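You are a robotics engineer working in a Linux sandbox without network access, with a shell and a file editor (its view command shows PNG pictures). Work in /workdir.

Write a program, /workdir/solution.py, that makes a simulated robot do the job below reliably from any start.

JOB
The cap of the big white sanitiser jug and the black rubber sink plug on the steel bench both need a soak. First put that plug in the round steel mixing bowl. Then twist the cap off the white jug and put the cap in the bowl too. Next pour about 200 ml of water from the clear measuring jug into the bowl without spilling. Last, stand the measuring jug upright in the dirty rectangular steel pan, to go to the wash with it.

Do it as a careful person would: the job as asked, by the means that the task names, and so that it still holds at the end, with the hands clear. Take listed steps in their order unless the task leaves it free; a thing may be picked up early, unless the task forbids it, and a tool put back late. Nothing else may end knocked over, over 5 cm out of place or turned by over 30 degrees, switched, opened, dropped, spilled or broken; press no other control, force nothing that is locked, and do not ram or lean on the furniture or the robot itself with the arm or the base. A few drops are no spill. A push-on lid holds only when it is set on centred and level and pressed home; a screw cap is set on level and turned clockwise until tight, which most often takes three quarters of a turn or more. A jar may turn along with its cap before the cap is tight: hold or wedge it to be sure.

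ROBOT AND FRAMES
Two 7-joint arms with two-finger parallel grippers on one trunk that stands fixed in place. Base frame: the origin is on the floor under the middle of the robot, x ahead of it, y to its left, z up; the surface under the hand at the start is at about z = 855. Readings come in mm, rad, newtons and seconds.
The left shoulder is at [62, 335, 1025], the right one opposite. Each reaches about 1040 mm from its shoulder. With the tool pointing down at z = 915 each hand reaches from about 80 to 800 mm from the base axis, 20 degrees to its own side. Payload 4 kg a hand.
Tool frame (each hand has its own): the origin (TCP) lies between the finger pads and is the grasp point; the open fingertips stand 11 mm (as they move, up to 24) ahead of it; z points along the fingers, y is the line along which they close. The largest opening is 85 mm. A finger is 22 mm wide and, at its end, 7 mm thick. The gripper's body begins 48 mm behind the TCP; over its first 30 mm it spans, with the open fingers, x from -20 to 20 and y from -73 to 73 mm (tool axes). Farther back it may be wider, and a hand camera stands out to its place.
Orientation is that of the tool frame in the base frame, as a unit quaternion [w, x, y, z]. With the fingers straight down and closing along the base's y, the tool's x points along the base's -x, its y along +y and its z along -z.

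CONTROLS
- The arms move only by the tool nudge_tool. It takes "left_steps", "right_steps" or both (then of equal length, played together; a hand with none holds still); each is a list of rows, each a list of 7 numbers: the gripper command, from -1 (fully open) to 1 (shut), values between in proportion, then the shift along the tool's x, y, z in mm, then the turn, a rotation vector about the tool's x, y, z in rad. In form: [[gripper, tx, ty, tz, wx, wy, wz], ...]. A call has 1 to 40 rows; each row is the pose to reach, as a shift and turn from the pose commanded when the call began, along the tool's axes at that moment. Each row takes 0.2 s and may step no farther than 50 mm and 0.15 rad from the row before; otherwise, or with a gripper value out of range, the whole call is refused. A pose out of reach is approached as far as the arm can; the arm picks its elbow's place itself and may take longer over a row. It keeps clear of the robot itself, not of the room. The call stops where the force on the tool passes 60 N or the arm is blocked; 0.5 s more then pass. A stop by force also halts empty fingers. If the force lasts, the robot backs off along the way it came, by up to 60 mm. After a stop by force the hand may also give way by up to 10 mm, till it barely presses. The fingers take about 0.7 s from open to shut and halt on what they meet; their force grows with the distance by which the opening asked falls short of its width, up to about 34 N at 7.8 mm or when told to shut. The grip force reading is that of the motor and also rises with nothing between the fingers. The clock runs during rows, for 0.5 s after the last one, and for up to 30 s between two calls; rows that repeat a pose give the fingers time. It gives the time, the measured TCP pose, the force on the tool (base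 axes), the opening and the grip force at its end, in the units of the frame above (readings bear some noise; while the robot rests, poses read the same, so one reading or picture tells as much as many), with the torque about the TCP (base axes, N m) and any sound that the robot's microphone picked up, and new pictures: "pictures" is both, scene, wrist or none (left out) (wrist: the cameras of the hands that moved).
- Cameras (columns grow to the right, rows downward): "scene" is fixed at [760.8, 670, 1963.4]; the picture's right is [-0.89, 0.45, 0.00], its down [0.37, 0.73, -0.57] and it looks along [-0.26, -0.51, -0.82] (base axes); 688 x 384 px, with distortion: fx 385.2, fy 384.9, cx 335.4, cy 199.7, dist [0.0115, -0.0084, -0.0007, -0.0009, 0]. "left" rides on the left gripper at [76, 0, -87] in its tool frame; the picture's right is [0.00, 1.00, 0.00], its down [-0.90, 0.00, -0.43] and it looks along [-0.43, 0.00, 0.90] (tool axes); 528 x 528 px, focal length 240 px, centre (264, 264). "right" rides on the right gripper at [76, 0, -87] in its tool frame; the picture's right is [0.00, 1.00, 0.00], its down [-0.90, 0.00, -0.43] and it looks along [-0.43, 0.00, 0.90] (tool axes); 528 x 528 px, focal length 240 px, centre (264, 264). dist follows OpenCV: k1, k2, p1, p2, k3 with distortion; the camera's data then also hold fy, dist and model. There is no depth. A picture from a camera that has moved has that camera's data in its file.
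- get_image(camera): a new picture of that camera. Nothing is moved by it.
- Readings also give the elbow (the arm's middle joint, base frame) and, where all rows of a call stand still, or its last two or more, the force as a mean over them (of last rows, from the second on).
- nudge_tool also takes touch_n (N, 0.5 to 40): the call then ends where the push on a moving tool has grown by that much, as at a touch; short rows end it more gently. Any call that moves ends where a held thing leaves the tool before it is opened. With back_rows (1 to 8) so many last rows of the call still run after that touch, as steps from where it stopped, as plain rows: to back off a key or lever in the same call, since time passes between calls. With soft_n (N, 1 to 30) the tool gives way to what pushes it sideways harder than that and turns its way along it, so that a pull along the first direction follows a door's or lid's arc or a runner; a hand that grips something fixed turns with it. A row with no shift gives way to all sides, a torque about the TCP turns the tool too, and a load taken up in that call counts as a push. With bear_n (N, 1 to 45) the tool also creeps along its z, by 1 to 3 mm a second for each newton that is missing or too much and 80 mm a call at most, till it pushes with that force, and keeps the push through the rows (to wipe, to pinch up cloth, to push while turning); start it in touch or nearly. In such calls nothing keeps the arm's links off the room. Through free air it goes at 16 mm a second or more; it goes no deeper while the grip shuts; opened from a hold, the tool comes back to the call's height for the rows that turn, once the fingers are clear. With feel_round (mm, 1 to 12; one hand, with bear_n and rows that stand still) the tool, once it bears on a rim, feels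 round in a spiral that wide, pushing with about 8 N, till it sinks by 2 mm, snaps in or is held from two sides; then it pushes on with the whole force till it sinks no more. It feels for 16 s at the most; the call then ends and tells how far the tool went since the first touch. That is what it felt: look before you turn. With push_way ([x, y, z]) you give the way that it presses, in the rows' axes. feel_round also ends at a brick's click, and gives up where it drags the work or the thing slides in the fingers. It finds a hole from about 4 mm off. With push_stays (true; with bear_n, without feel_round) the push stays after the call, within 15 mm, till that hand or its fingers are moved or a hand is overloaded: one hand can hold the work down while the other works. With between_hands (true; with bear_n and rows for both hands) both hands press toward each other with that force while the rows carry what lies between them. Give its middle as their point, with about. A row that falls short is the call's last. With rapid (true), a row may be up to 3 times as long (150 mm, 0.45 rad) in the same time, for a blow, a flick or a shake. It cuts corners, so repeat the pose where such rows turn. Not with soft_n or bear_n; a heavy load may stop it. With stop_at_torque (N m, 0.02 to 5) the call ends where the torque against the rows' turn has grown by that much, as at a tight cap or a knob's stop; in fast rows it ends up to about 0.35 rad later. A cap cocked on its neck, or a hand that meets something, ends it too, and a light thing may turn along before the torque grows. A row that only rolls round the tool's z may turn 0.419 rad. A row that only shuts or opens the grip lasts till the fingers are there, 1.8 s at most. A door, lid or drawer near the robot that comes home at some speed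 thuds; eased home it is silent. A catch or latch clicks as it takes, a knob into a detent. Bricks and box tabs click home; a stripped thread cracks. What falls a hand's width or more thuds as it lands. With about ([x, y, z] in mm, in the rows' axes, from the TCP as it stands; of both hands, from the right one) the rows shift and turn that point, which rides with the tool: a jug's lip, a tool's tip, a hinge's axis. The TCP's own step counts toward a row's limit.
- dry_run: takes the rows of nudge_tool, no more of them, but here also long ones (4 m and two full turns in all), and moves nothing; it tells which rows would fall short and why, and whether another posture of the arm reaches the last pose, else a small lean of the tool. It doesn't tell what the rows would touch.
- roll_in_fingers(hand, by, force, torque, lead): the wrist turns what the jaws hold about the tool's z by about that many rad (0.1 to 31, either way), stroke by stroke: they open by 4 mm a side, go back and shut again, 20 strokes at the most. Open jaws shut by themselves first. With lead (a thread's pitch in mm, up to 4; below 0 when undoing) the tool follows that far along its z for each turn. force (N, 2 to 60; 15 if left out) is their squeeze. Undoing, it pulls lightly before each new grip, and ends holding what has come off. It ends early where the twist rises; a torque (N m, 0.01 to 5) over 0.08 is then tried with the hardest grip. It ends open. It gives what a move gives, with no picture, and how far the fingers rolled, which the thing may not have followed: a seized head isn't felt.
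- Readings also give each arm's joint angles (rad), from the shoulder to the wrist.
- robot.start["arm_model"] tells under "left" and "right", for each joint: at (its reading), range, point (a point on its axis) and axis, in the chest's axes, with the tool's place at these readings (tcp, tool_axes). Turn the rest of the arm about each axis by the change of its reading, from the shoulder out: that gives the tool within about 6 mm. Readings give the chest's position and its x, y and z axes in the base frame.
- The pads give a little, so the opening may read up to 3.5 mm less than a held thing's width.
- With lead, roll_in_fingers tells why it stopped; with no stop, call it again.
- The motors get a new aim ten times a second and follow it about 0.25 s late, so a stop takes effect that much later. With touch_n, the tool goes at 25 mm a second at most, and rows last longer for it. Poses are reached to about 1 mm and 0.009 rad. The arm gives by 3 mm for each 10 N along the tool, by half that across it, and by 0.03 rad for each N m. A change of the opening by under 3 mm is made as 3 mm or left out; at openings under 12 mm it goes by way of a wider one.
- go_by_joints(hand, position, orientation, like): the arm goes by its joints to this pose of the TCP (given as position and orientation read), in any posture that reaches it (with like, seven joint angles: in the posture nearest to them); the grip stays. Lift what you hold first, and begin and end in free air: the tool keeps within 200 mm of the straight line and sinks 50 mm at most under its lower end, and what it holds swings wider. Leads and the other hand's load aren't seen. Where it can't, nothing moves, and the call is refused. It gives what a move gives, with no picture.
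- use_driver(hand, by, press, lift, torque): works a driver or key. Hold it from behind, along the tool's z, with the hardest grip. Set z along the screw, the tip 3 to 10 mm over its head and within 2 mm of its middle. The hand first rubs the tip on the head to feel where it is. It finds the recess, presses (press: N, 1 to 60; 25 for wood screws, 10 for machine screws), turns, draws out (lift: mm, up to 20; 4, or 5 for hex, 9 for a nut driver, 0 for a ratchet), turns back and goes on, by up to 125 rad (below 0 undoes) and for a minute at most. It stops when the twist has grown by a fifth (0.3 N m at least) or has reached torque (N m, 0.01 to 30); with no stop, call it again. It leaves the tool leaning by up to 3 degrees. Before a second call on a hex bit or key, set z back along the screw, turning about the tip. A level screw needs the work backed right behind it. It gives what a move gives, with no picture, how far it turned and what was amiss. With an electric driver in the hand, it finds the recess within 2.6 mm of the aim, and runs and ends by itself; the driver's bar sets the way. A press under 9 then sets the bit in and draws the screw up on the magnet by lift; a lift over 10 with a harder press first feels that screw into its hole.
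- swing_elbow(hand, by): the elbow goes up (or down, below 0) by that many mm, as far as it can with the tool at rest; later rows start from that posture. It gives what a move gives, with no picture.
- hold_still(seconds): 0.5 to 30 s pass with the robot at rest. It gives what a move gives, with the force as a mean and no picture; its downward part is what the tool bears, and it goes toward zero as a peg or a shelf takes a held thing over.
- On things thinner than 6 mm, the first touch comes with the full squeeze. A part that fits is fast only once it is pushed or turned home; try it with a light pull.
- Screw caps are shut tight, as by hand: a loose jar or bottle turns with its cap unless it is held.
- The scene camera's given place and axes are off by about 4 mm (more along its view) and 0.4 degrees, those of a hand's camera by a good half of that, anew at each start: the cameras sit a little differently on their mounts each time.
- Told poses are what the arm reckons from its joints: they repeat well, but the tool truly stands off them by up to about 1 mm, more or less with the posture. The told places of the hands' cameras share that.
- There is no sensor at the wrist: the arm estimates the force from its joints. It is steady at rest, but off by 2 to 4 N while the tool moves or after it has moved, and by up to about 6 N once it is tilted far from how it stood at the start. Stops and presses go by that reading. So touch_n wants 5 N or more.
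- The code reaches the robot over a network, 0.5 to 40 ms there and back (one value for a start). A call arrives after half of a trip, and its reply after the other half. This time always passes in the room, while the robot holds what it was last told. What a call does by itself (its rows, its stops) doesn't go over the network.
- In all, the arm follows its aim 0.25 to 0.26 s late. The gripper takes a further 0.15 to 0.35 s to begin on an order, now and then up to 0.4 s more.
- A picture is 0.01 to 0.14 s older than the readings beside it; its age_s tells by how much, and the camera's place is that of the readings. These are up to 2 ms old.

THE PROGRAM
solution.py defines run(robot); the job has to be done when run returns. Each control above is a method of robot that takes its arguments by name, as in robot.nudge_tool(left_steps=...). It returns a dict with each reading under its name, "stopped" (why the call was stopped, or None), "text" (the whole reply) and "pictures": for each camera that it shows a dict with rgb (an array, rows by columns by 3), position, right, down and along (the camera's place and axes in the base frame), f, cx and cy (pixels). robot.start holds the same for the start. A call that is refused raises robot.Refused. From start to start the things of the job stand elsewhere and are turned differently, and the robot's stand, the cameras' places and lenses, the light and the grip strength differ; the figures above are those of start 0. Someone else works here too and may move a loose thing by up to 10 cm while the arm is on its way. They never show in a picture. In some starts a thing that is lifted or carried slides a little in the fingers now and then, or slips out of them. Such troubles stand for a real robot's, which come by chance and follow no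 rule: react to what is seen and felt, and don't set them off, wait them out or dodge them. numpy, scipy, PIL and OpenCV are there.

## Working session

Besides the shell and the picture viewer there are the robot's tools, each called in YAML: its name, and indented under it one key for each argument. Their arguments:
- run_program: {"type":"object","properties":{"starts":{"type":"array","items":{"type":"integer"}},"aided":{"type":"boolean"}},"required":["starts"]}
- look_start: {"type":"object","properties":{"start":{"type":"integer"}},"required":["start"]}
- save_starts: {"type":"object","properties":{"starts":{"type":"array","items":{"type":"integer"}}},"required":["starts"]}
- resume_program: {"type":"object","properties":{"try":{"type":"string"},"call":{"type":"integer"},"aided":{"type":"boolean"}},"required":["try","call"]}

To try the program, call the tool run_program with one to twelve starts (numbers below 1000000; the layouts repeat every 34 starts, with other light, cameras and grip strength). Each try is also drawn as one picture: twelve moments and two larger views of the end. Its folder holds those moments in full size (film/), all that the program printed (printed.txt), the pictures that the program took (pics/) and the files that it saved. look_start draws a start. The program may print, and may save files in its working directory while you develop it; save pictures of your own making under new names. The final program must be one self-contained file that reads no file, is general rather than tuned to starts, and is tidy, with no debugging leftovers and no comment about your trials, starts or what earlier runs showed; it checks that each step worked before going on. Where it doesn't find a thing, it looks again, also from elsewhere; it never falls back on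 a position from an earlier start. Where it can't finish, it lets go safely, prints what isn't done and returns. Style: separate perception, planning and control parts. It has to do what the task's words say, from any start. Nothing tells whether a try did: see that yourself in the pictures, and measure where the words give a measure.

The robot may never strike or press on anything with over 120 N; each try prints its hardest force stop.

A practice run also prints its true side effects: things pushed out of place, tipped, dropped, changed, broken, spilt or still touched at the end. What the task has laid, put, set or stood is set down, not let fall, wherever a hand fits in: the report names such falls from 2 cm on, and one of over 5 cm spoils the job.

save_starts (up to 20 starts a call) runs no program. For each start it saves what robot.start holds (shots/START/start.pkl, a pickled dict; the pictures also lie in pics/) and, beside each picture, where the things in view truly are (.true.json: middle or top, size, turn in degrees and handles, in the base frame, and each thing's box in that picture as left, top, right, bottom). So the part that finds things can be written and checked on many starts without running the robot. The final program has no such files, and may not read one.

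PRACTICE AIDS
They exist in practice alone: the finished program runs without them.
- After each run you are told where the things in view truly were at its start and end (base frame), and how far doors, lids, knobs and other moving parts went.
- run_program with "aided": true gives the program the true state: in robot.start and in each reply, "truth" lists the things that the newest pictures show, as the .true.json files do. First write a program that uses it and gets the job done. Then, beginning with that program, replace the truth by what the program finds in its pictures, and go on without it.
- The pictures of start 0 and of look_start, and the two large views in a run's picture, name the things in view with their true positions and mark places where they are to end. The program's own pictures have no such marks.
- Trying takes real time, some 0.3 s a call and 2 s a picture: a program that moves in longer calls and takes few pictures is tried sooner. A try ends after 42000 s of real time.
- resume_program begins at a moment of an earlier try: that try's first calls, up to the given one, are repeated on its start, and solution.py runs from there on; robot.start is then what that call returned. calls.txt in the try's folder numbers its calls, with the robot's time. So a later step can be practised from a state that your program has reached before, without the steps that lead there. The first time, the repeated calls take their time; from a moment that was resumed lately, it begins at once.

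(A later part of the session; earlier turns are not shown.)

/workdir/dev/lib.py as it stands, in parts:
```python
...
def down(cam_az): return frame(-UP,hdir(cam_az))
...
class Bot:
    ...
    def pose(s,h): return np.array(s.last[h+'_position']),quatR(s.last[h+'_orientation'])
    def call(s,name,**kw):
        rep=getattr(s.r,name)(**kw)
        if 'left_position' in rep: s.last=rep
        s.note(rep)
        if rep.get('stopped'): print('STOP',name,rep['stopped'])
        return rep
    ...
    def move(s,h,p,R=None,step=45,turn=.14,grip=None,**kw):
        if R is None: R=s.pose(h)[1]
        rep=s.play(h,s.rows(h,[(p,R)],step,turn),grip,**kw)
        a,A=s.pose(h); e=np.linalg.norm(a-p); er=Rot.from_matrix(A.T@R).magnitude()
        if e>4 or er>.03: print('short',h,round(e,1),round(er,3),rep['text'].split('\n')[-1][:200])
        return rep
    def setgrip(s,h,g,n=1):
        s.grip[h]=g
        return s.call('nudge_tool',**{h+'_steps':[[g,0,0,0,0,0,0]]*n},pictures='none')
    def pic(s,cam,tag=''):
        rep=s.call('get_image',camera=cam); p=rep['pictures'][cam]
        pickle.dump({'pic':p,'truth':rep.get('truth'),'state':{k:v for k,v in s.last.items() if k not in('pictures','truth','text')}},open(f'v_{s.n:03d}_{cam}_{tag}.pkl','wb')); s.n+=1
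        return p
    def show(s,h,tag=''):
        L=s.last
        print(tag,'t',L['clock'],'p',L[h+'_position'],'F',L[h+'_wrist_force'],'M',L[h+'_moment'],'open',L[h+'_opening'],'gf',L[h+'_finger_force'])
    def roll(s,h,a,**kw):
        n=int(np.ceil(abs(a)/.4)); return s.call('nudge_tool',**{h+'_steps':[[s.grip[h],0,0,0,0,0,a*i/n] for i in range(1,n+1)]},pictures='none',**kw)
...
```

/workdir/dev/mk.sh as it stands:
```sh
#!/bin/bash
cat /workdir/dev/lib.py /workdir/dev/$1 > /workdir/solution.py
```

View /workdir/view/a.png

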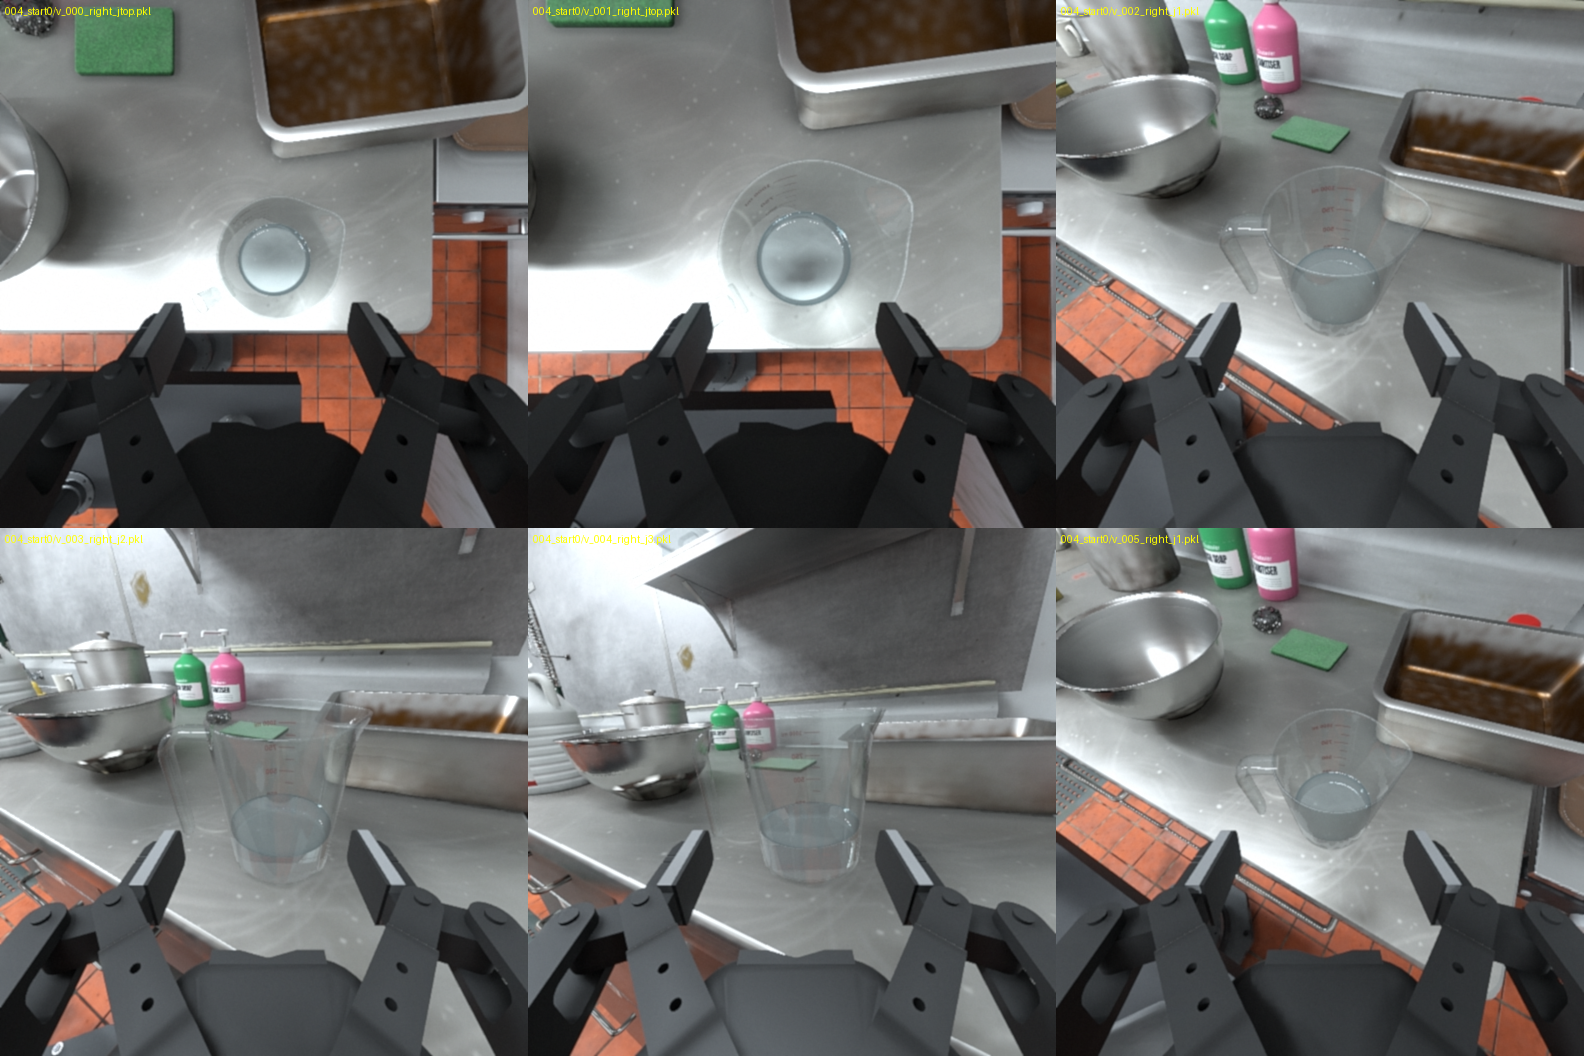

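View /workdir/view/b.png

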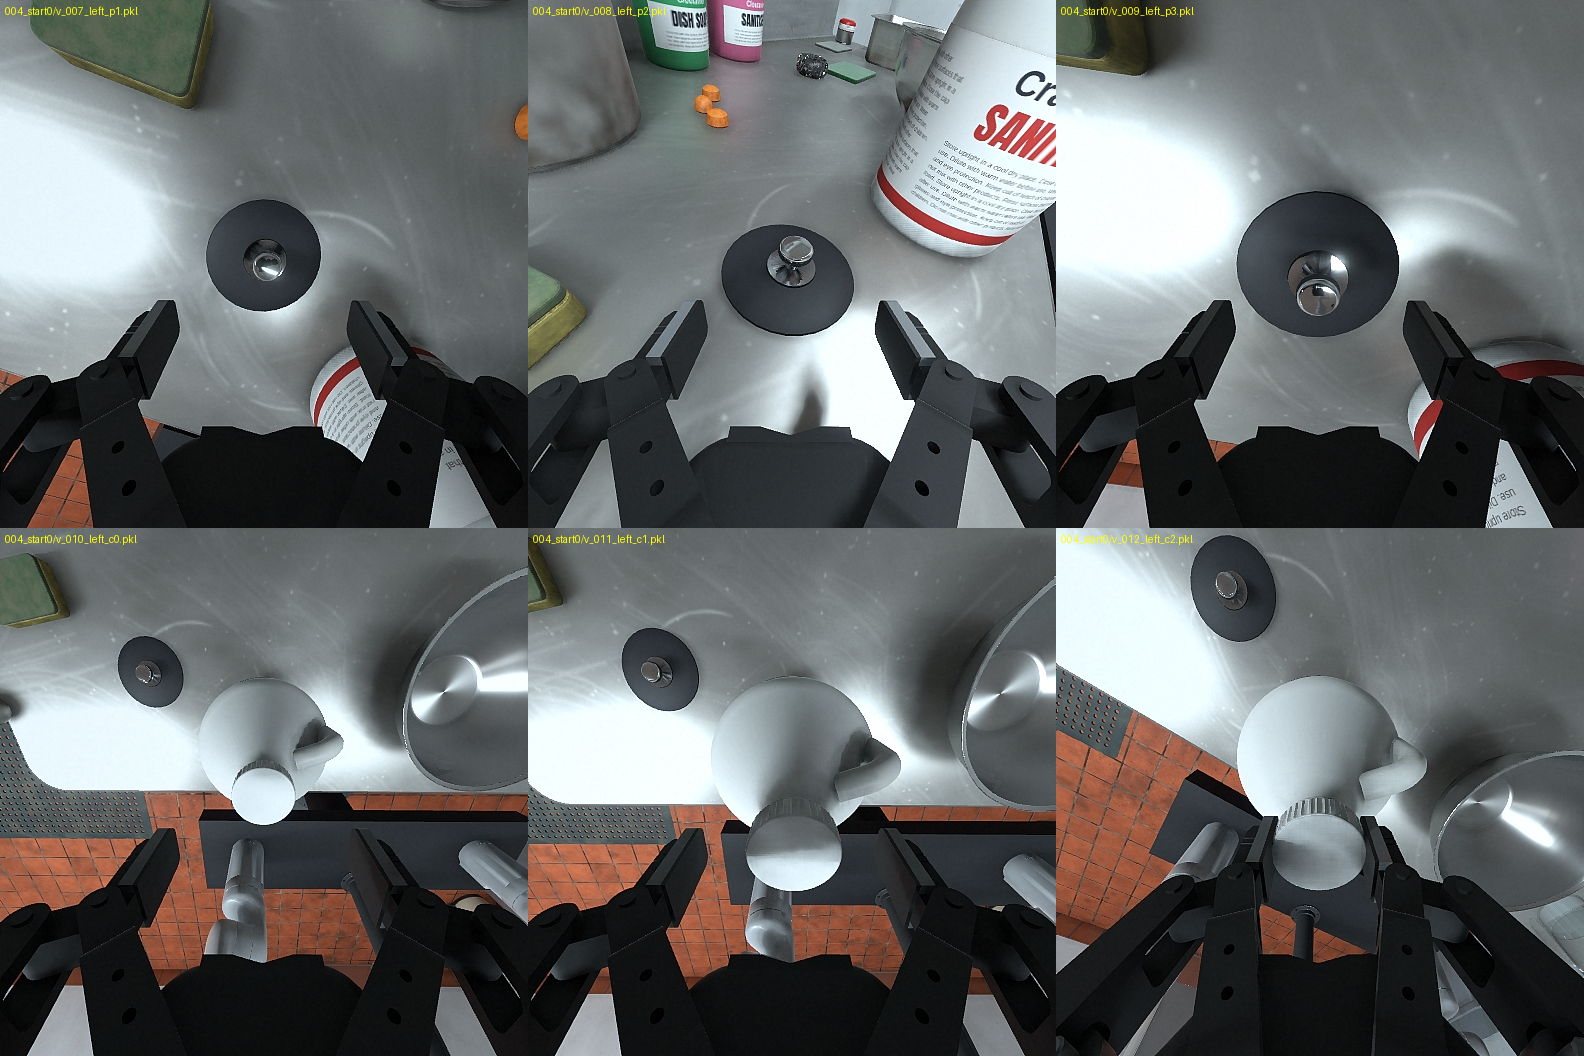

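```bash
cd /workdir
cat > dev/e3.py <<'E'
def run(robot):
    b=Bot(robot); T=b.truth
    C=np.array(T['lid']['centre'])
    b.roll('left',-np.pi)
    b.move('left',C+[0,0,90],down(-0.5)); 
    b.move('left',C+[0,0,8],step=20)
    b.setgrip('left',1); b.show('left','grip')
    rep=b.call('nudge_tool',left_steps=[[1,0,0,0,0,0,0]]*8,pictures='wrist',bear_n=30,push_stays=True); b.show('left','press'); 
    for i in range(4):
        rep=b.call('nudge_tool',left_steps=[[1,0,0,0,0,0,-.03*k] for k in range(1,6)],pictures='wrist',bear_n=30,push_stays=True); b.show('left','turn'); print('   lid',T['lid']['yaw'],T['lid']['foot_top_z'],'jug',T['white sanitiser jug']['yaw'],T['white sanitiser jug']['centre'],rep['text'].split('\n')[21:])
    b.setgrip('left',-.3)
    rep=b.call('roll_in_fingers',hand='left',by=-15,force=30,lead=-3); print(rep['text'].split('\n')[19:]); b.show('left','rolled')
    b.pic('left','c2'); print('   lid',T['lid']['yaw'],T['lid']['foot_top_z'],'jug',T['white sanitiser jug']['yaw'],T['white sanitiser jug']['centre'])
E
dev/mk.sh e3.py
```

```text
(no output)
```

run_program:
  starts: [0,1,2]
  aided: true

```text
start 0: the program ran to its end; ended at 45 s after 12 calls; force stops 0; side effects: sanitiser jug/cap is still touched; picture: runs/005_start0/film.png
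truly, at the start (base frame, mm): sink plug middle [519.0, 473.0, 871.0], turned -116.0 degrees; steel mixing bowl middle [494.0, -20.0, 917.0], turned -44.0 degrees; white sanitiser jug middle [439.0, 284.0, 1001.0], turned -161.0 degrees; lid middle [438.0, 286.0, 1143.0], turned -161.0 degrees; measuring jug middle [408.0, -387.0, 927.0], turned 120.0 degrees; gastro pan top [698.0, -525.0, 859.0], turned -82.0 degrees
truly, at the end (base frame, mm): sink plug middle [519.0, 473.0, 871.0], turned -116.0 degrees; steel mixing bowl middle [494.0, -20.0, 917.0], turned -44.0 degrees; white sanitiser jug middle [439.0, 284.0, 1001.0], turned -161.0 degrees; lid middle [438.0, 286.0, 1151.0], turned -167.0 degrees; measuring jug middle [408.0, -387.0, 927.0], turned 120.0 degrees; gastro pan top [698.0, -525.0, 859.0], turned -82.0 degrees; carrot end middle [735.0, 325.0, 863.0], turned -10.0 degrees; carrot end middle [775.0, 310.0, 863.0], turned -90.0 degrees
grip t 10.1 p [437.4, 285.9, 1151.0] F [1.7, -1.8, -0.3] M [-0.13, 0.29, 0.06] open 43.5 gf 32.9
press t 12.2 p [437.0, 285.5, 1150.7] F [-1.3, -2.1, 29.9] M [-0.15, 0.47, -0.07] open 43.5 gf 33.5
turn t 13.8 p [437.1, 285.3, 1150.6] F [-4.0, -2.6, 29.4] M [0.18, 0.15, -0.37] open 43.5 gf 33.6
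   lid -154.0 [1136.0, 1152.0] jug -161.0 [439.0, 284.0, 1001.0] []
turn t 15.4 p [437.1, 285.0, 1150.5] F [-1.6, -3.2, 29.1] M [0.13, 0.41, -0.25] open 43.5 gf 33.3
   lid -145.0 [1136.0, 1152.0] jug -161.0 [439.0, 284.0, 1001.0] []
turn t 16.9 p [437.1, 284.8, 1150.5] F [-0.7, -3.1, 29.6] M [0.19, 0.56, -0.04] open 43.5 gf 33.5
   lid -136.0 [1136.0, 1152.0] jug -161.0 [439.0, 284.0, 1001.0] []
turn t 18.5 p [437.0, 284.7, 1150.5] F [-1.9, -3.8, 30.6] M [0.08, 0.37, -0.07] open 43.5 gf 33.8
   lid -127.0 [1136.0, 1152.0] jug -161.0 [439.0, 284.0, 1001.0] []
STOP roll_in_fingers it has come off its thread and is still held
['fingers rolled: -5.585', 'strokes: 3', 'stopped: it has come off its thread and is still held']
rolled t 45.2 p [437.8, 284.8, 1140.9] F [2.1, -2.1, -0.3] M [0.37, 0.3, 0.08] open 43.5 gf 33.3
   lid -167.0 [1143.0, 1160.0] jug -161.0 [439.0, 284.0, 1001.0]

start 1: the program ran to its end; ended at 47 s after 12 calls; force stops 0; side effects: sanitiser jug/cap is still touched; picture: runs/005_start1/film.png
truly, at the start (base frame, mm): sink plug middle [395.0, 519.0, 871.0], turned -123.0 degrees; steel mixing bowl middle [580.0, 83.0, 917.0], turned -90.0 degrees; white sanitiser jug middle [418.0, 331.0, 1001.0], turned -7.0 degrees; lid middle [418.0, 329.0, 1143.0], turned -7.0 degrees; measuring jug middle [500.0, -178.0, 927.0], turned -32.0 degrees; gastro pan top [583.0, -490.0, 859.0], turned -170.0 degrees
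truly, at the end (base frame, mm): sink plug middle [395.0, 519.0, 871.0], turned -123.0 degrees; steel mixing bowl middle [580.0, 83.0, 917.0], turned -90.0 degrees; white sanitiser jug middle [416.0, 328.0, 1001.0], turned 72.0 degrees; lid middle [418.0, 327.0, 1151.0], turned -2.0 degrees; measuring jug middle [500.0, -178.0, 927.0], turned -32.0 degrees; gastro pan top [583.0, -490.0, 859.0], turned -170.0 degrees; carrot end middle [735.0, 325.0, 863.0], turned -10.0 degrees
grip t 10.3 p [417.7, 328.6, 1150.9] F [-2.2, -1.1, -0.5] M [-0.3, -0.21, 0.09] open 43.7 gf 30.5
press t 12.4 p [417.3, 328.1, 1150.7] F [-7.1, -2.0, 31.6] M [-0.35, -0.14, -0.06] open 43.7 gf 30.8
turn t 13.9 p [417.8, 327.8, 1150.6] F [-5.7, -3.0, 29.4] M [-0.43, -0.35, -0.3] open 43.7 gf 30.6
   lid 1.0 [1135.0, 1152.0] jug -6.0 [419.0, 331.0, 1001.0] []
turn t 15.6 p [417.8, 327.8, 1150.7] F [-3.8, -2.3, 29.3] M [-0.32, -0.11, -0.25] open 43.7 gf 30.8
   lid 10.0 [1136.0, 1152.0] jug -6.0 [419.0, 331.0, 1001.0] []
turn t 17.1 p [417.8, 327.7, 1150.8] F [-2.9, -4.4, 29.9] M [-0.01, 0.18, -0.08] open 43.7 gf 30.3
   lid 19.0 [1136.0, 1152.0] jug -6.0 [419.0, 331.0, 1001.0] []
turn t 18.6 p [417.8, 327.6, 1150.8] F [-4.6, -5.2, 28.1] M [0.09, -0.27, 0.04] open 43.7 gf 30.4
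   lid 27.0 [1136.0, 1152.0] jug -6.0 [419.0, 331.0, 1002.0] []
STOP roll_in_fingers it has come off its thread and is still held
['fingers rolled: -5.76', 'strokes: 3', 'stopped: it has come off its thread and is still held']
rolled t 46.7 p [417.3, 326.3, 1142.2] F [-1.2, 0.3, -0.2] M [-0.22, -0.24, -0.03] open 43.7 gf 30.4
   lid -2.0 [1143.0, 1160.0] jug 72.0 [416.0, 328.0, 1001.0]

start 2: the program ran to its end; ended at 79 s after 12 calls; force stops 0; side effects: sanitiser jug/cap is still touched; picture: runs/005_start2/film.png
truly, at the start (base frame, mm): sink plug middle [458.0, 565.0, 871.0], turned 68.0 degrees; steel mixing bowl middle [467.0, -30.0, 917.0], turned -90.0 degrees; white sanitiser jug middle [366.0, 353.0, 1001.0], turned 165.0 degrees; lid middle [367.0, 355.0, 1143.0], turned 165.0 degrees; measuring jug middle [347.0, -265.0, 927.0], turned -90.0 degrees; gastro pan top [575.0, -522.0, 859.0], turned -86.0 degrees
truly, at the end (base frame, mm): sink plug middle [458.0, 565.0, 871.0], turned 68.0 degrees; steel mixing bowl middle [467.0, -30.0, 917.0], turned -90.0 degrees; white sanitiser jug middle [364.0, 355.0, 1001.0], turned 127.0 degrees; lid middle [366.0, 356.0, 1155.0], turned 156.0 degrees; measuring jug middle [347.0, -265.0, 927.0], turned -90.0 degrees; gastro pan top [575.0, -522.0, 859.0], turned -86.0 degrees; sponge middle [620.0, 580.0, 871.0]
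grip t 9.3 p [367.1, 355.2, 1151.5] F [1.3, 1.7, -0.2] M [-0.28, 0.17, 0.18] open 44.4 gf 28.4
press t 11.4 p [367.0, 355.2, 1151.4] F [-2.6, 1.9, 30.8] M [-0.32, 0.33, 0.08] open 44.4 gf 28.9
turn t 12.9 p [367.0, 355.1, 1150.7] F [-3.3, 2.6, 29.9] M [-0.2, 0.11, -0.31] open 44.4 gf 28.9
   lid 171.0 [1136.0, 1152.0] jug 165.0 [366.0, 353.0, 1001.0] []
turn t 14.4 p [367.6, 355.0, 1148.0] F [-2.5, 3.1, 29.9] M [-0.26, -0.04, -0.38] open 44.0 gf 28.1
   lid 174.0 [1136.0, 1152.0] jug 165.0 [366.0, 353.0, 1001.0] []
turn t 16.0 p [367.6, 355.1, 1147.6] F [-1.9, 2.7, 29.8] M [-0.18, -0.06, -0.04] open 44.0 gf 27.9
   lid -178.0 [1136.0, 1152.0] jug 165.0 [366.0, 353.0, 1001.0] []
turn t 17.5 p [367.6, 355.2, 1147.5] F [-1.3, 2.1, 28.0] M [-0.12, 0.05, -0.17] open 43.6 gf 27.5
   lid -169.0 [1136.0, 1152.0] jug 165.0 [366.0, 353.0, 1001.0] []
STOP roll_in_fingers it has come off its thread and is still held
['fingers rolled: -12.043', 'strokes: 5', 'stopped: it has come off its thread and is still held']
rolled t 78.7 p [365.7, 356.2, 1144.1] F [1.7, 2.8, -1.1] M [-0.27, 0.29, -0.18] open 42.8 gf 27.1
   lid 156.0 [1147.0, 1163.0] jug 127.0 [364.0, 355.0, 1001.0]
```

```bash
cd /workdir
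cat > dev/e3.py <<'E'
def run(robot):
    b=Bot(robot); T=b.truth
    C=np.array(T['lid']['centre'])
    b.roll('left',-np.pi)
    b.move('left',C+[0,0,90],down(-0.5)); 
    b.move('left',C+[0,0,8],step=20); b.pic('left')
    b.roll('left',-.1); m0=b.last['left_moment'][2]; f0=b.last['left_wrist_force'][2]
    b.setgrip('left',1); gf=b.last['left_finger_force']
    b.move('left',b.pose('left')[0]+[0,0,12],step=4); b.call('hold_still',seconds=1); w=f0-b.last['left_mean force'][2]; zz=T['white sanitiser jug']['foot_top_z'][0]
    b.move('left',b.pose('left')[0]+[0,0,-12],step=4)
    print('gf',gf,'weight',round(w,1),zz,'m0',m0)
    F=20
    rep=b.call('nudge_tool',left_steps=[[1,0,0,0,0,0,0]]*8,pictures='none',bear_n=F,push_stays=True)
    l0,j0=T['lid']['yaw'],T['white sanitiser jug']['yaw']
    out=[]
    for i in range(10):
        rep=b.call('nudge_tool',left_steps=[[1,0,0,0,0,0,-.02*k] for k in range(1,3)],pictures='none',bear_n=F,push_stays=True)
        out.append(f"{m0-b.last['left_moment'][2]:.2f}/{(T['lid']['yaw']-l0)%360:.0f}/{(T['white sanitiser jug']['yaw']-j0+180)%360-180:.0f}")
    print(' '.join(out),'z',b.last['left_position'][2])
E
dev/mk.sh e3.py
```

```text
(no output)
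```

run_program:
  starts: [2,3,4,5,6,7]
  aided: true

```text
start 2: the program ran to its end; ended at 25 s after 20 calls; force stops 0; side effects: sanitiser jug/cap is still touched; picture: runs/006_start2/film.png
truly, at the start (base frame, mm): sink plug middle [458.0, 565.0, 871.0], turned 68.0 degrees; steel mixing bowl middle [467.0, -30.0, 917.0], turned -90.0 degrees; white sanitiser jug middle [366.0, 353.0, 1001.0], turned 165.0 degrees; lid middle [367.0, 355.0, 1143.0], turned 165.0 degrees; measuring jug middle [347.0, -265.0, 927.0], turned -90.0 degrees; gastro pan top [575.0, -522.0, 859.0], turned -86.0 degrees
truly, at the end (base frame, mm): sink plug middle [458.0, 565.0, 871.0], turned 68.0 degrees; steel mixing bowl middle [467.0, -30.0, 917.0], turned -90.0 degrees; white sanitiser jug middle [368.0, 353.0, 1001.0], turned -174.0 degrees; lid middle [368.0, 355.0, 1143.0], turned -174.0 degrees; measuring jug middle [347.0, -265.0, 927.0], turned -90.0 degrees; gastro pan top [575.0, -522.0, 859.0], turned -86.0 degrees; sponge middle [620.0, 580.0, 871.0]
gf 28.7 weight 11.7 866.0 m0 0.11
0.31/2/1 0.29/4/4 0.27/6/6 0.42/9/8 0.40/11/10 0.46/13/12 0.28/16/15 0.37/17/17 0.52/19/19 0.27/22/22 z 1151.0

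start 3: the program ran to its end; ended at 24 s after 20 calls; force stops 0; side effects: sanitiser jug/cap is still touched; picture: runs/006_start3/film.png
truly, at the start (base frame, mm): sink plug middle [450.0, 592.0, 871.0], turned -92.0 degrees; steel mixing bowl middle [505.0, 65.0, 917.0], turned 7.0 degrees; white sanitiser jug middle [440.0, 402.0, 1001.0], turned -68.0 degrees; lid middle [438.0, 401.0, 1143.0], turned -68.0 degrees; measuring jug middle [397.0, -179.0, 927.0], turned -89.0 degrees; gastro pan top [503.0, -506.0, 859.0], turned 173.0 degrees; steam pan middle [503.0, -506.0, 905.0], turned 173.0 degrees
truly, at the end (base frame, mm): sink plug middle [450.0, 592.0, 871.0], turned -92.0 degrees; steel mixing bowl middle [505.0, 65.0, 917.0], turned 7.0 degrees; white sanitiser jug middle [440.0, 402.0, 1001.0], turned -47.0 degrees; lid middle [439.0, 400.0, 1143.0], turned -47.0 degrees; measuring jug middle [397.0, -179.0, 927.0], turned -89.0 degrees; gastro pan top [503.0, -506.0, 859.0], turned 173.0 degrees; steam pan middle [503.0, -506.0, 905.0], turned 173.0 degrees; sponge middle [570.0, 630.0, 871.0]; carrot end middle [685.0, 325.0, 863.0], turned -10.0 degrees; stock pot lid middle [810.0, 490.0, 1069.0], turned 0.0 degrees; carrot end middle [725.0, 310.0, 863.0], turned -90.0 degrees; carrot end middle [750.0, 270.0, 863.0], turned -50.0 degrees; stock pot middle [810.0, 490.0, 951.0], turned 0.0 degrees
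gf 32.3 weight 14.4 866.0 m0 -0.02
0.30/2/2 0.17/4/4 0.30/6/6 0.08/9/9 0.14/11/11 0.16/13/13 0.20/15/15 0.24/17/16 0.09/19/19 0.34/21/21 z 1150.7

start 4: the program ran to its end; ended at 23 s after 20 calls; force stops 0; side effects: sanitiser jug is still touched; picture: runs/006_start4/film.png
truly, at the start (base frame, mm): sink plug middle [497.0, 699.0, 871.0], turned -95.0 degrees; steel mixing bowl middle [476.0, 44.0, 917.0], turned 138.0 degrees; white sanitiser jug middle [595.0, 528.0, 1001.0], turned -2.0 degrees; lid middle [595.0, 526.0, 1143.0], turned -2.0 degrees; measuring jug middle [452.0, -265.0, 927.0], turned -96.0 degrees; gastro pan top [710.0, -339.0, 859.0], turned -90.0 degrees; steam pan middle [710.0, -339.0, 905.0], turned -90.0 degrees
truly, at the end (base frame, mm): sink plug middle [497.0, 699.0, 871.0], turned -95.0 degrees; steel mixing bowl middle [476.0, 44.0, 917.0], turned 138.0 degrees; white sanitiser jug middle [598.0, 532.0, 1001.0], turned -3.0 degrees; lid middle [598.0, 530.0, 1143.0], turned -3.0 degrees; measuring jug middle [452.0, -265.0, 927.0], turned -96.0 degrees; gastro pan top [710.0, -339.0, 859.0], turned -90.0 degrees; sponge middle [620.0, 680.0, 871.0]; carrot end middle [735.0, 375.0, 863.0], turned -10.0 degrees; stock pot lid middle [860.0, 540.0, 1069.0], turned 0.0 degrees; carrot end middle [775.0, 360.0, 863.0], turned -90.0 degrees; stock pot middle [860.0, 540.0, 951.0], turned 0.0 degrees; carrot end middle [800.0, 320.0, 863.0], turned -50.0 degrees; steam pan middle [710.0, -339.0, 905.0], turned -90.0 degrees
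short left 335.9 2.026 chest axes: [[1.0, 0.0, 0.0], [0.0, 1.0, 0.0], [0.0, 0.0, 1.0]]
short left 65.1 0.004 chest axes: [[1.0, 0.0, 0.0], [0.0, 1.0, 0.0], [0.0, 0.0, 1.0]]
short left 6.2 0.012 chest axes: [[1.0, 0.0, 0.0], [0.0, 1.0, 0.0], [0.0, 0.0, 1.0]]
gf 19.0 weight 0.3 855.0 m0 -0.24
-0.20/0/0 -0.12/0/0 -0.07/0/0 -0.03/0/0 -0.09/0/0 -0.12/359/-1 -0.19/359/-1 -0.06/359/-1 -0.11/359/-1 -0.11/359/-1 z 1080.5

start 5: the program ran to its end; ended at 26 s after 20 calls; force stops 0; side effects: sanitiser jug/cap is still touched; picture: runs/006_start5/film.png
truly, at the start (base frame, mm): sink plug middle [377.0, 620.0, 871.0], turned -94.0 degrees; steel mixing bowl middle [448.0, 149.0, 917.0], turned -90.0 degrees; white sanitiser jug middle [477.0, 434.0, 1001.0], turned -125.0 degrees; lid middle [475.0, 435.0, 1143.0], turned -125.0 degrees; measuring jug middle [381.0, -108.0, 927.0], turned -172.0 degrees; gastro pan top [608.0, -433.0, 859.0], turned -40.0 degrees; steam pan middle [608.0, -433.0, 905.0], turned -40.0 degrees
truly, at the end (base frame, mm): sink plug middle [377.0, 620.0, 871.0], turned -94.0 degrees; steel mixing bowl middle [448.0, 149.0, 917.0], turned -90.0 degrees; white sanitiser jug middle [479.0, 434.0, 1001.0], turned -104.0 degrees; lid middle [476.0, 434.0, 1143.0], turned -103.0 degrees; measuring jug middle [381.0, -108.0, 927.0], turned -172.0 degrees; gastro pan top [608.0, -433.0, 859.0], turned -40.0 degrees; steam pan middle [608.0, -433.0, 905.0], turned -40.0 degrees; carrot end middle [735.0, 375.0, 863.0], turned -10.0 degrees; sponge middle [620.0, 680.0, 871.0]; stock pot lid middle [860.0, 540.0, 1069.0], turned 0.0 degrees; carrot end middle [775.0, 360.0, 863.0], turned -90.0 degrees; carrot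 end middle [800.0, 320.0, 863.0], turned -50.0 degrees
gf 32.6 weight 13.3 866.0 m0 -0.12
0.26/1/1 0.26/4/3 0.31/6/6 0.22/9/8 0.31/11/10 0.19/13/13 0.30/15/14 0.45/17/16 0.35/20/19 0.37/22/21 z 1150.5

start 6: the program ran to its end; ended at 25 s after 20 calls; force stops 0; side effects: sanitiser jug/cap is still touched; picture: runs/006_start6/film.png
truly, at the start (base frame, mm): sink plug middle [400.0, 550.0, 871.0], turned 178.0 degrees; steel mixing bowl middle [630.0, 87.0, 917.0], turned -90.0 degrees; white sanitiser jug middle [438.0, 363.0, 1001.0], turned -27.0 degrees; lid middle [437.0, 361.0, 1143.0], turned -27.0 degrees; measuring jug middle [575.0, -161.0, 927.0], turned 152.0 degrees; gastro pan top [697.0, -478.0, 859.0], turned 142.0 degrees
truly, at the end (base frame, mm): sink plug middle [400.0, 550.0, 871.0], turned 178.0 degrees; steel mixing bowl middle [630.0, 87.0, 917.0], turned -90.0 degrees; white sanitiser jug middle [437.0, 363.0, 1001.0], turned -5.0 degrees; lid middle [437.0, 360.0, 1143.0], turned -4.0 degrees; measuring jug middle [575.0, -161.0, 927.0], turned 152.0 degrees; gastro pan top [697.0, -478.0, 859.0], turned 142.0 degrees; sponge middle [670.0, 580.0, 871.0]
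gf 43.8 weight 14.3 866.0 m0 0.17
0.29/2/2 0.33/4/4 0.40/6/6 0.56/9/8 0.65/11/10 0.54/13/13 0.52/16/15 0.39/18/17 0.35/20/20 0.22/23/22 z 1151.9

start 7: the program ran to its end; ended at 25 s after 20 calls; force stops 0; side effects: sanitiser jug/cap is still touched; picture: runs/006_start7/film.png
truly, at the start (base frame, mm): sink plug middle [398.0, 472.0, 871.0], turned -24.0 degrees; steel mixing bowl middle [580.0, -97.0, 917.0], turned -90.0 degrees; white sanitiser jug middle [503.0, 130.0, 1001.0], turned -82.0 degrees; lid middle [501.0, 130.0, 1143.0], turned -82.0 degrees; measuring jug middle [397.0, -395.0, 927.0], turned 30.0 degrees; gastro pan top [710.0, -577.0, 859.0], turned -90.0 degrees
truly, at the end (base frame, mm): sink plug middle [398.0, 472.0, 871.0], turned -24.0 degrees; steel mixing bowl middle [580.0, -97.0, 917.0], turned -90.0 degrees; white sanitiser jug middle [503.0, 130.0, 1001.0], turned -61.0 degrees; lid middle [501.0, 129.0, 1143.0], turned -61.0 degrees; measuring jug middle [397.0, -395.0, 927.0], turned 30.0 degrees; gastro pan top [710.0, -577.0, 859.0], turned -90.0 degrees; carrot end middle [735.0, 275.0, 863.0], turned -10.0 degrees; carrot end middle [775.0, 260.0, 863.0], turned -90.0 degrees; carrot end middle [800.0, 220.0, 863.0], turned -50.0 degrees
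short left 7.8 0.022 chest axes: [[1.0, 0.0, 0.0], [0.0, 1.0, 0.0], [0.0, 0.0, 1.0]]
gf 28.3 weight 13.4 866.0 m0 -0.11
-0.02/2/1 0.01/4/4 -0.04/6/6 0.04/8/8 0.07/10/10 0.02/13/13 -0.13/15/15 0.00/17/17 -0.12/19/19 0.09/21/21 z 1151.6
```

```bash
cd /workdir
cat >> dev/lib.py <<'E'
    def forward(s,h):
        q=s.last[h+'_joint angles'][6]; sg=1 if h=='left' else -1
        s.roll(h,-sg*q)
E
python3 - <<'E'
import pickle
for s in range(34):
    d=pickle.load(open(f'/workdir/shots/{s}/start.pkl','rb'))
    if s in (0,3,4,8,9,12,23,29): print(s,d['left_joint angles'],d['right_joint angles'])
E
cat > dev/e3.py <<'E'
def run(robot):
    b=Bot(robot); T=b.truth
    C=np.array(T['lid']['centre'])
    b.forward('left')
    b.move('left',C+[0,0,90],down(0)); 
    b.move('left',C+[0,0,8],step=20); b.pic('left')
    b.setgrip('left',1); gf=b.last['left_finger_force']
    out=[]
    for F in range(20,45,2):
        l0,j0=T['lid']['yaw'],T['white sanitiser jug']['yaw']
        rep=b.call('nudge_tool',left_steps=[[1,0,0,0,0,0,0]]*5+[[1,0,0,0,0,0,-.02*k] for k in range(1,6)],pictures='none',bear_n=F,push_stays=True)
        dl,dj=(T['lid']['yaw']-l0+180)%360-180,(T['white sanitiser jug']['yaw']-j0+180)%360-180
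        out.append(f"{F}:{dl:.0f}/{dj:.0f}/{b.last['left_position'][2]-1151:.1f}")
        if dl-dj>2 or b.last['left_position'][2]<1138: break
    print('gf',gf,' '.join(out))
E
dev/mk.sh e3.py
```

```text
0 [0.482, 0.04, -0.014, 1.131, 0.0, 1.972, 2.648] [0.627, 0.211, -0.01, 0.923, 0.002, 2.005, 2.506]
3 [1.037, -0.192, 0.506, 1.314, 0.101, 1.995, 2.646] [1.82, -0.483, 1.223, 1.62, 0.456, 1.682, 2.559]
4 [-1.63, -0.302, -0.918, 1.264, -0.271, 2.049, -2.534] [1.82, -0.483, 1.223, 1.621, 0.456, 1.684, 2.56]
8 [0.529, -0.073, 0.133, 1.164, 0.01, 2.049, 2.745] [-1.227, 0.442, -1.773, 1.567, 0.433, 1.66, 2.615]
9 [1.189, -0.246, 0.859, 1.288, 0.204, 2.009, 2.885] [-1.227, 0.44, -1.775, 1.567, 0.433, 1.66, 2.615]
12 [0.955, -0.337, 0.393, 1.401, 0.143, 2.051, 2.625] [-1.227, 0.44, -1.775, 1.567, 0.433, 1.66, 2.615]
23 [-1.747, -0.3, -1.136, 1.201, -0.305, 2.049, -2.656] [0.681, 0.351, -0.112, 0.731, 0.044, 2.051, 2.377]
29 [-1.581, -0.304, -0.834, 1.286, -0.253, 2.049, -2.485] [1.82, -0.482, 1.223, 1.62, 0.456, 1.682, 2.559]
```

run_program:
  starts: [2,3,4,5,6,7,8,9]
  aided: true

```text
start 2: the program ran to its end; ended at 12 s after 6 calls; force stops 0; side effects: sanitiser jug/cap is still touched; picture: runs/007_start2/film.png
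truly, at the start (base frame, mm): sink plug middle [458.0, 565.0, 871.0], turned 68.0 degrees; steel mixing bowl middle [467.0, -30.0, 917.0], turned -90.0 degrees; white sanitiser jug middle [366.0, 353.0, 1001.0], turned 165.0 degrees; lid middle [367.0, 355.0, 1143.0], turned 165.0 degrees; measuring jug middle [347.0, -265.0, 927.0], turned -90.0 degrees; gastro pan top [575.0, -522.0, 859.0], turned -86.0 degrees
truly, at the end (base frame, mm): sink plug middle [458.0, 565.0, 871.0], turned 68.0 degrees; steel mixing bowl middle [467.0, -30.0, 917.0], turned -90.0 degrees; white sanitiser jug middle [367.0, 353.0, 1001.0], turned 166.0 degrees; lid middle [368.0, 355.0, 1143.0], turned 169.0 degrees; measuring jug middle [347.0, -265.0, 927.0], turned -90.0 degrees; gastro pan top [575.0, -522.0, 859.0], turned -86.0 degrees; sponge middle [620.0, 580.0, 871.0]
gf 28.8 20:5/2/-0.1

start 3: the program ran to its end; ended at 11 s after 6 calls; force stops 0; side effects: sanitiser jug/cap is still touched; picture: runs/007_start3/film.png
truly, at the start (base frame, mm): sink plug middle [450.0, 592.0, 871.0], turned -92.0 degrees; steel mixing bowl middle [505.0, 65.0, 917.0], turned 7.0 degrees; white sanitiser jug middle [440.0, 402.0, 1001.0], turned -68.0 degrees; lid middle [438.0, 401.0, 1143.0], turned -68.0 degrees; measuring jug middle [397.0, -179.0, 927.0], turned -89.0 degrees; gastro pan top [503.0, -506.0, 859.0], turned 173.0 degrees; steam pan middle [503.0, -506.0, 905.0], turned 173.0 degrees
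truly, at the end (base frame, mm): sink plug middle [450.0, 592.0, 871.0], turned -92.0 degrees; steel mixing bowl middle [505.0, 65.0, 917.0], turned 7.0 degrees; white sanitiser jug middle [440.0, 401.0, 1001.0], turned -66.0 degrees; lid middle [438.0, 400.0, 1143.0], turned -63.0 degrees; measuring jug middle [397.0, -179.0, 927.0], turned -89.0 degrees; gastro pan top [503.0, -506.0, 859.0], turned 173.0 degrees; steam pan middle [503.0, -506.0, 905.0], turned 173.0 degrees; sponge middle [570.0, 630.0, 871.0]; carrot end middle [685.0, 325.0, 863.0], turned -10.0 degrees; stock pot lid middle [810.0, 490.0, 1069.0], turned 0.0 degrees; carrot end middle [725.0, 310.0, 863.0], turned -90.0 degrees; carrot end middle [750.0, 270.0, 863.0], turned -50.0 degrees; stock pot middle [810.0, 490.0, 951.0], turned 0.0 degrees
gf 32.7 20:5/2/0.6

start 4: the program ran to its end; ended at 14 s after 7 calls; force stops 0; side effects: sanitiser jug/cap is still touched; picture: runs/007_start4/film.png
truly, at the start (base frame, mm): sink plug middle [497.0, 699.0, 871.0], turned -95.0 degrees; steel mixing bowl middle [476.0, 44.0, 917.0], turned 138.0 degrees; white sanitiser jug middle [595.0, 528.0, 1001.0], turned -2.0 degrees; lid middle [595.0, 526.0, 1143.0], turned -2.0 degrees; measuring jug middle [452.0, -265.0, 927.0], turned -96.0 degrees; gastro pan top [710.0, -339.0, 859.0], turned -90.0 degrees; steam pan middle [710.0, -339.0, 905.0], turned -90.0 degrees
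truly, at the end (base frame, mm): sink plug middle [497.0, 699.0, 871.0], turned -95.0 degrees; steel mixing bowl middle [476.0, 44.0, 917.0], turned 138.0 degrees; white sanitiser jug middle [594.0, 528.0, 1001.0], turned 2.0 degrees; lid middle [594.0, 526.0, 1144.0], turned 8.0 degrees; measuring jug middle [452.0, -265.0, 927.0], turned -96.0 degrees; gastro pan top [710.0, -339.0, 859.0], turned -90.0 degrees; stock pot lid middle [860.0, 540.0, 1069.0], turned 0.0 degrees; sponge middle [620.0, 680.0, 871.0]; stock pot middle [860.0, 540.0, 951.0], turned 0.0 degrees; carrot end middle [735.0, 375.0, 863.0], turned -10.0 degrees; carrot end middle [775.0, 360.0, 863.0], turned -90.0 degrees; carrot end middle [800.0, 320.0, 863.0], turned -50.0 degrees; steam pan middle [710.0, -339.0, 905.0], turned -90.0 degrees; dish soap pump middle [931.0, 250.0, 1074.0], slid to -0.0 (shut 0.0, open 20.0)
truly, parts that move: dish soap pump slides from 0 (shut) to 20 (open) mm: -0 at the start, -0 to -0 on the way, -0 at the end
short left 105.6 0.188 chest axes: [[1.0, 0.0, 0.0], [0.0, 1.0, 0.0], [0.0, 0.0, 1.0]]
gf 35.6 20:5/4/-0.3 22:5/0/-0.2

start 5: the program ran to its end; ended at 10 s after 6 calls; force stops 0; side effects: sanitiser jug/cap is still touched; picture: runs/007_start5/film.png
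truly, at the start (base frame, mm): sink plug middle [377.0, 620.0, 871.0], turned -94.0 degrees; steel mixing bowl middle [448.0, 149.0, 917.0], turned -90.0 degrees; white sanitiser jug middle [477.0, 434.0, 1001.0], turned -125.0 degrees; lid middle [475.0, 435.0, 1143.0], turned -125.0 degrees; measuring jug middle [381.0, -108.0, 927.0], turned -172.0 degrees; gastro pan top [608.0, -433.0, 859.0], turned -40.0 degrees; steam pan middle [608.0, -433.0, 905.0], turned -40.0 degrees
truly, at the end (base frame, mm): sink plug middle [377.0, 620.0, 871.0], turned -94.0 degrees; steel mixing bowl middle [448.0, 149.0, 917.0], turned -90.0 degrees; white sanitiser jug middle [477.0, 434.0, 1001.0], turned -125.0 degrees; lid middle [475.0, 435.0, 1144.0], turned -121.0 degrees; measuring jug middle [381.0, -108.0, 927.0], turned -172.0 degrees; gastro pan top [608.0, -433.0, 859.0], turned -40.0 degrees; steam pan middle [608.0, -433.0, 905.0], turned -40.0 degrees; carrot end middle [735.0, 375.0, 863.0], turned -10.0 degrees; sponge middle [620.0, 680.0, 871.0]; stock pot lid middle [860.0, 540.0, 1069.0], turned 0.0 degrees; carrot end middle [775.0, 360.0, 863.0], turned -90.0 degrees
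gf 32.4 20:4/0/0.1

start 6: the program ran to its end; ended at 12 s after 6 calls; force stops 0; side effects: sanitiser jug/cap is still touched; picture: runs/007_start6/film.png
truly, at the start (base frame, mm): sink plug middle [400.0, 550.0, 871.0], turned 178.0 degrees; steel mixing bowl middle [630.0, 87.0, 917.0], turned -90.0 degrees; white sanitiser jug middle [438.0, 363.0, 1001.0], turned -27.0 degrees; lid middle [437.0, 361.0, 1143.0], turned -27.0 degrees; measuring jug middle [575.0, -161.0, 927.0], turned 152.0 degrees; gastro pan top [697.0, -478.0, 859.0], turned 142.0 degrees
truly, at the end (base frame, mm): sink plug middle [400.0, 550.0, 871.0], turned 178.0 degrees; steel mixing bowl middle [630.0, 87.0, 917.0], turned -90.0 degrees; white sanitiser jug middle [439.0, 364.0, 1001.0], turned -25.0 degrees; lid middle [438.0, 362.0, 1144.0], turned -22.0 degrees; measuring jug middle [575.0, -161.0, 927.0], turned 152.0 degrees; gastro pan top [697.0, -478.0, 859.0], turned 142.0 degrees; sponge middle [670.0, 580.0, 871.0]
gf 44.0 20:5/2/0.6

start 7: the program ran to its end; ended at 11 s after 6 calls; force stops 0; side effects: sanitiser jug/cap is still touched; picture: runs/007_start7/film.png
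truly, at the start (base frame, mm): sink plug middle [398.0, 472.0, 871.0], turned -24.0 degrees; steel mixing bowl middle [580.0, -97.0, 917.0], turned -90.0 degrees; white sanitiser jug middle [503.0, 130.0, 1001.0], turned -82.0 degrees; lid middle [501.0, 130.0, 1143.0], turned -82.0 degrees; measuring jug middle [397.0, -395.0, 927.0], turned 30.0 degrees; gastro pan top [710.0, -577.0, 859.0], turned -90.0 degrees
truly, at the end (base frame, mm): sink plug middle [398.0, 472.0, 871.0], turned -24.0 degrees; steel mixing bowl middle [580.0, -97.0, 917.0], turned -90.0 degrees; white sanitiser jug middle [503.0, 130.0, 1001.0], turned -81.0 degrees; lid middle [501.0, 130.0, 1144.0], turned -78.0 degrees; measuring jug middle [397.0, -395.0, 927.0], turned 30.0 degrees; gastro pan top [710.0, -577.0, 859.0], turned -90.0 degrees; carrot end middle [735.0, 275.0, 863.0], turned -10.0 degrees; carrot end middle [775.0, 260.0, 863.0], turned -90.0 degrees
short left 4.6 0.028 chest axes: [[1.0, 0.0, 0.0], [0.0, 1.0, 0.0], [0.0, 0.0, 1.0]]
gf 28.3 20:4/1/-0.3

start 8: the program ran to its end; ended at 12 s after 6 calls; force stops 0; side effects: sanitiser jug/cap is still touched; picture: runs/007_start8/film.png
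truly, at the start (base frame, mm): sink plug middle [377.0, 468.0, 871.0], turned -178.0 degrees; steel mixing bowl middle [454.0, 67.0, 917.0], turned -90.0 degrees; white sanitiser jug middle [532.0, 484.0, 1001.0], turned 95.0 degrees; lid middle [534.0, 484.0, 1143.0], turned 95.0 degrees; measuring jug middle [443.0, -199.0, 927.0], turned -92.0 degrees; gastro pan top [662.0, -331.0, 859.0], turned -87.0 degrees; steam pan middle [662.0, -331.0, 905.0], turned -87.0 degrees
truly, at the end (base frame, mm): sink plug middle [377.0, 468.0, 871.0], turned -178.0 degrees; steel mixing bowl middle [454.0, 67.0, 917.0], turned -90.0 degrees; white sanitiser jug middle [531.0, 484.0, 1001.0], turned 95.0 degrees; lid middle [534.0, 484.0, 1144.0], turned 100.0 degrees; measuring jug middle [443.0, -199.0, 927.0], turned -92.0 degrees; gastro pan top [662.0, -331.0, 859.0], turned -87.0 degrees; sponge middle [620.0, 630.0, 871.0]; stock pot lid middle [860.0, 490.0, 1069.0], turned 0.0 degrees; steam pan middle [662.0, -331.0, 905.0], turned -87.0 degrees; carrot end middle [735.0, 325.0, 863.0], turned -10.0 degrees; stock pot middle [860.0, 490.0, 951.0], turned 0.0 degrees; carrot end middle [775.0, 310.0, 863.0], turned -90.0 degrees; carrot end middle [800.0, 270.0, 863.0], turned -50.0 degrees
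short left 26.9 0.036 chest axes: [[1.0, 0.0, 0.0], [0.0, 1.0, 0.0], [0.0, 0.0, 1.0]]
gf 32.0 20:5/0/0.6

start 9: the program ran to its end; ended at 11 s after 6 calls; force stops 0; side effects: sanitiser jug/cap is still touched; picture: runs/007_start9/film.png
truly, at the start (base frame, mm): sink plug middle [436.0, 585.0, 871.0], turned -6.0 degrees; steel mixing bowl middle [444.0, 145.0, 917.0], turned 161.0 degrees; white sanitiser jug middle [480.0, 416.0, 1001.0], turned 72.0 degrees; lid middle [482.0, 415.0, 1143.0], turned 72.0 degrees; measuring jug middle [349.0, -146.0, 927.0], turned -140.0 degrees; gastro pan top [651.0, -335.0, 859.0], turned 90.0 degrees; steam pan middle [651.0, -335.0, 905.0], turned 90.0 degrees
truly, at the end (base frame, mm): sink plug middle [436.0, 585.0, 871.0], turned -6.0 degrees; steel mixing bowl middle [444.0, 145.0, 917.0], turned 161.0 degrees; white sanitiser jug middle [480.0, 415.0, 1001.0], turned 73.0 degrees; lid middle [482.0, 415.0, 1144.0], turned 77.0 degrees; measuring jug middle [349.0, -146.0, 927.0], turned -140.0 degrees; gastro pan top [651.0, -335.0, 859.0], turned 90.0 degrees; stock pot lid middle [810.0, 490.0, 1069.0], turned 0.0 degrees; sponge middle [570.0, 630.0, 871.0]; carrot end middle [685.0, 325.0, 863.0], turned -10.0 degrees; steam pan middle [651.0, -335.0, 905.0], turned 90.0 degrees; carrot end middle [725.0, 310.0, 863.0], turned -90.0 degrees; stock pot middle [810.0, 490.0, 951.0], turned 0.0 degrees; carrot end middle [750.0, 270.0, 863.0], turned -50.0 degrees
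gf 38.4 20:5/1/0.6
```

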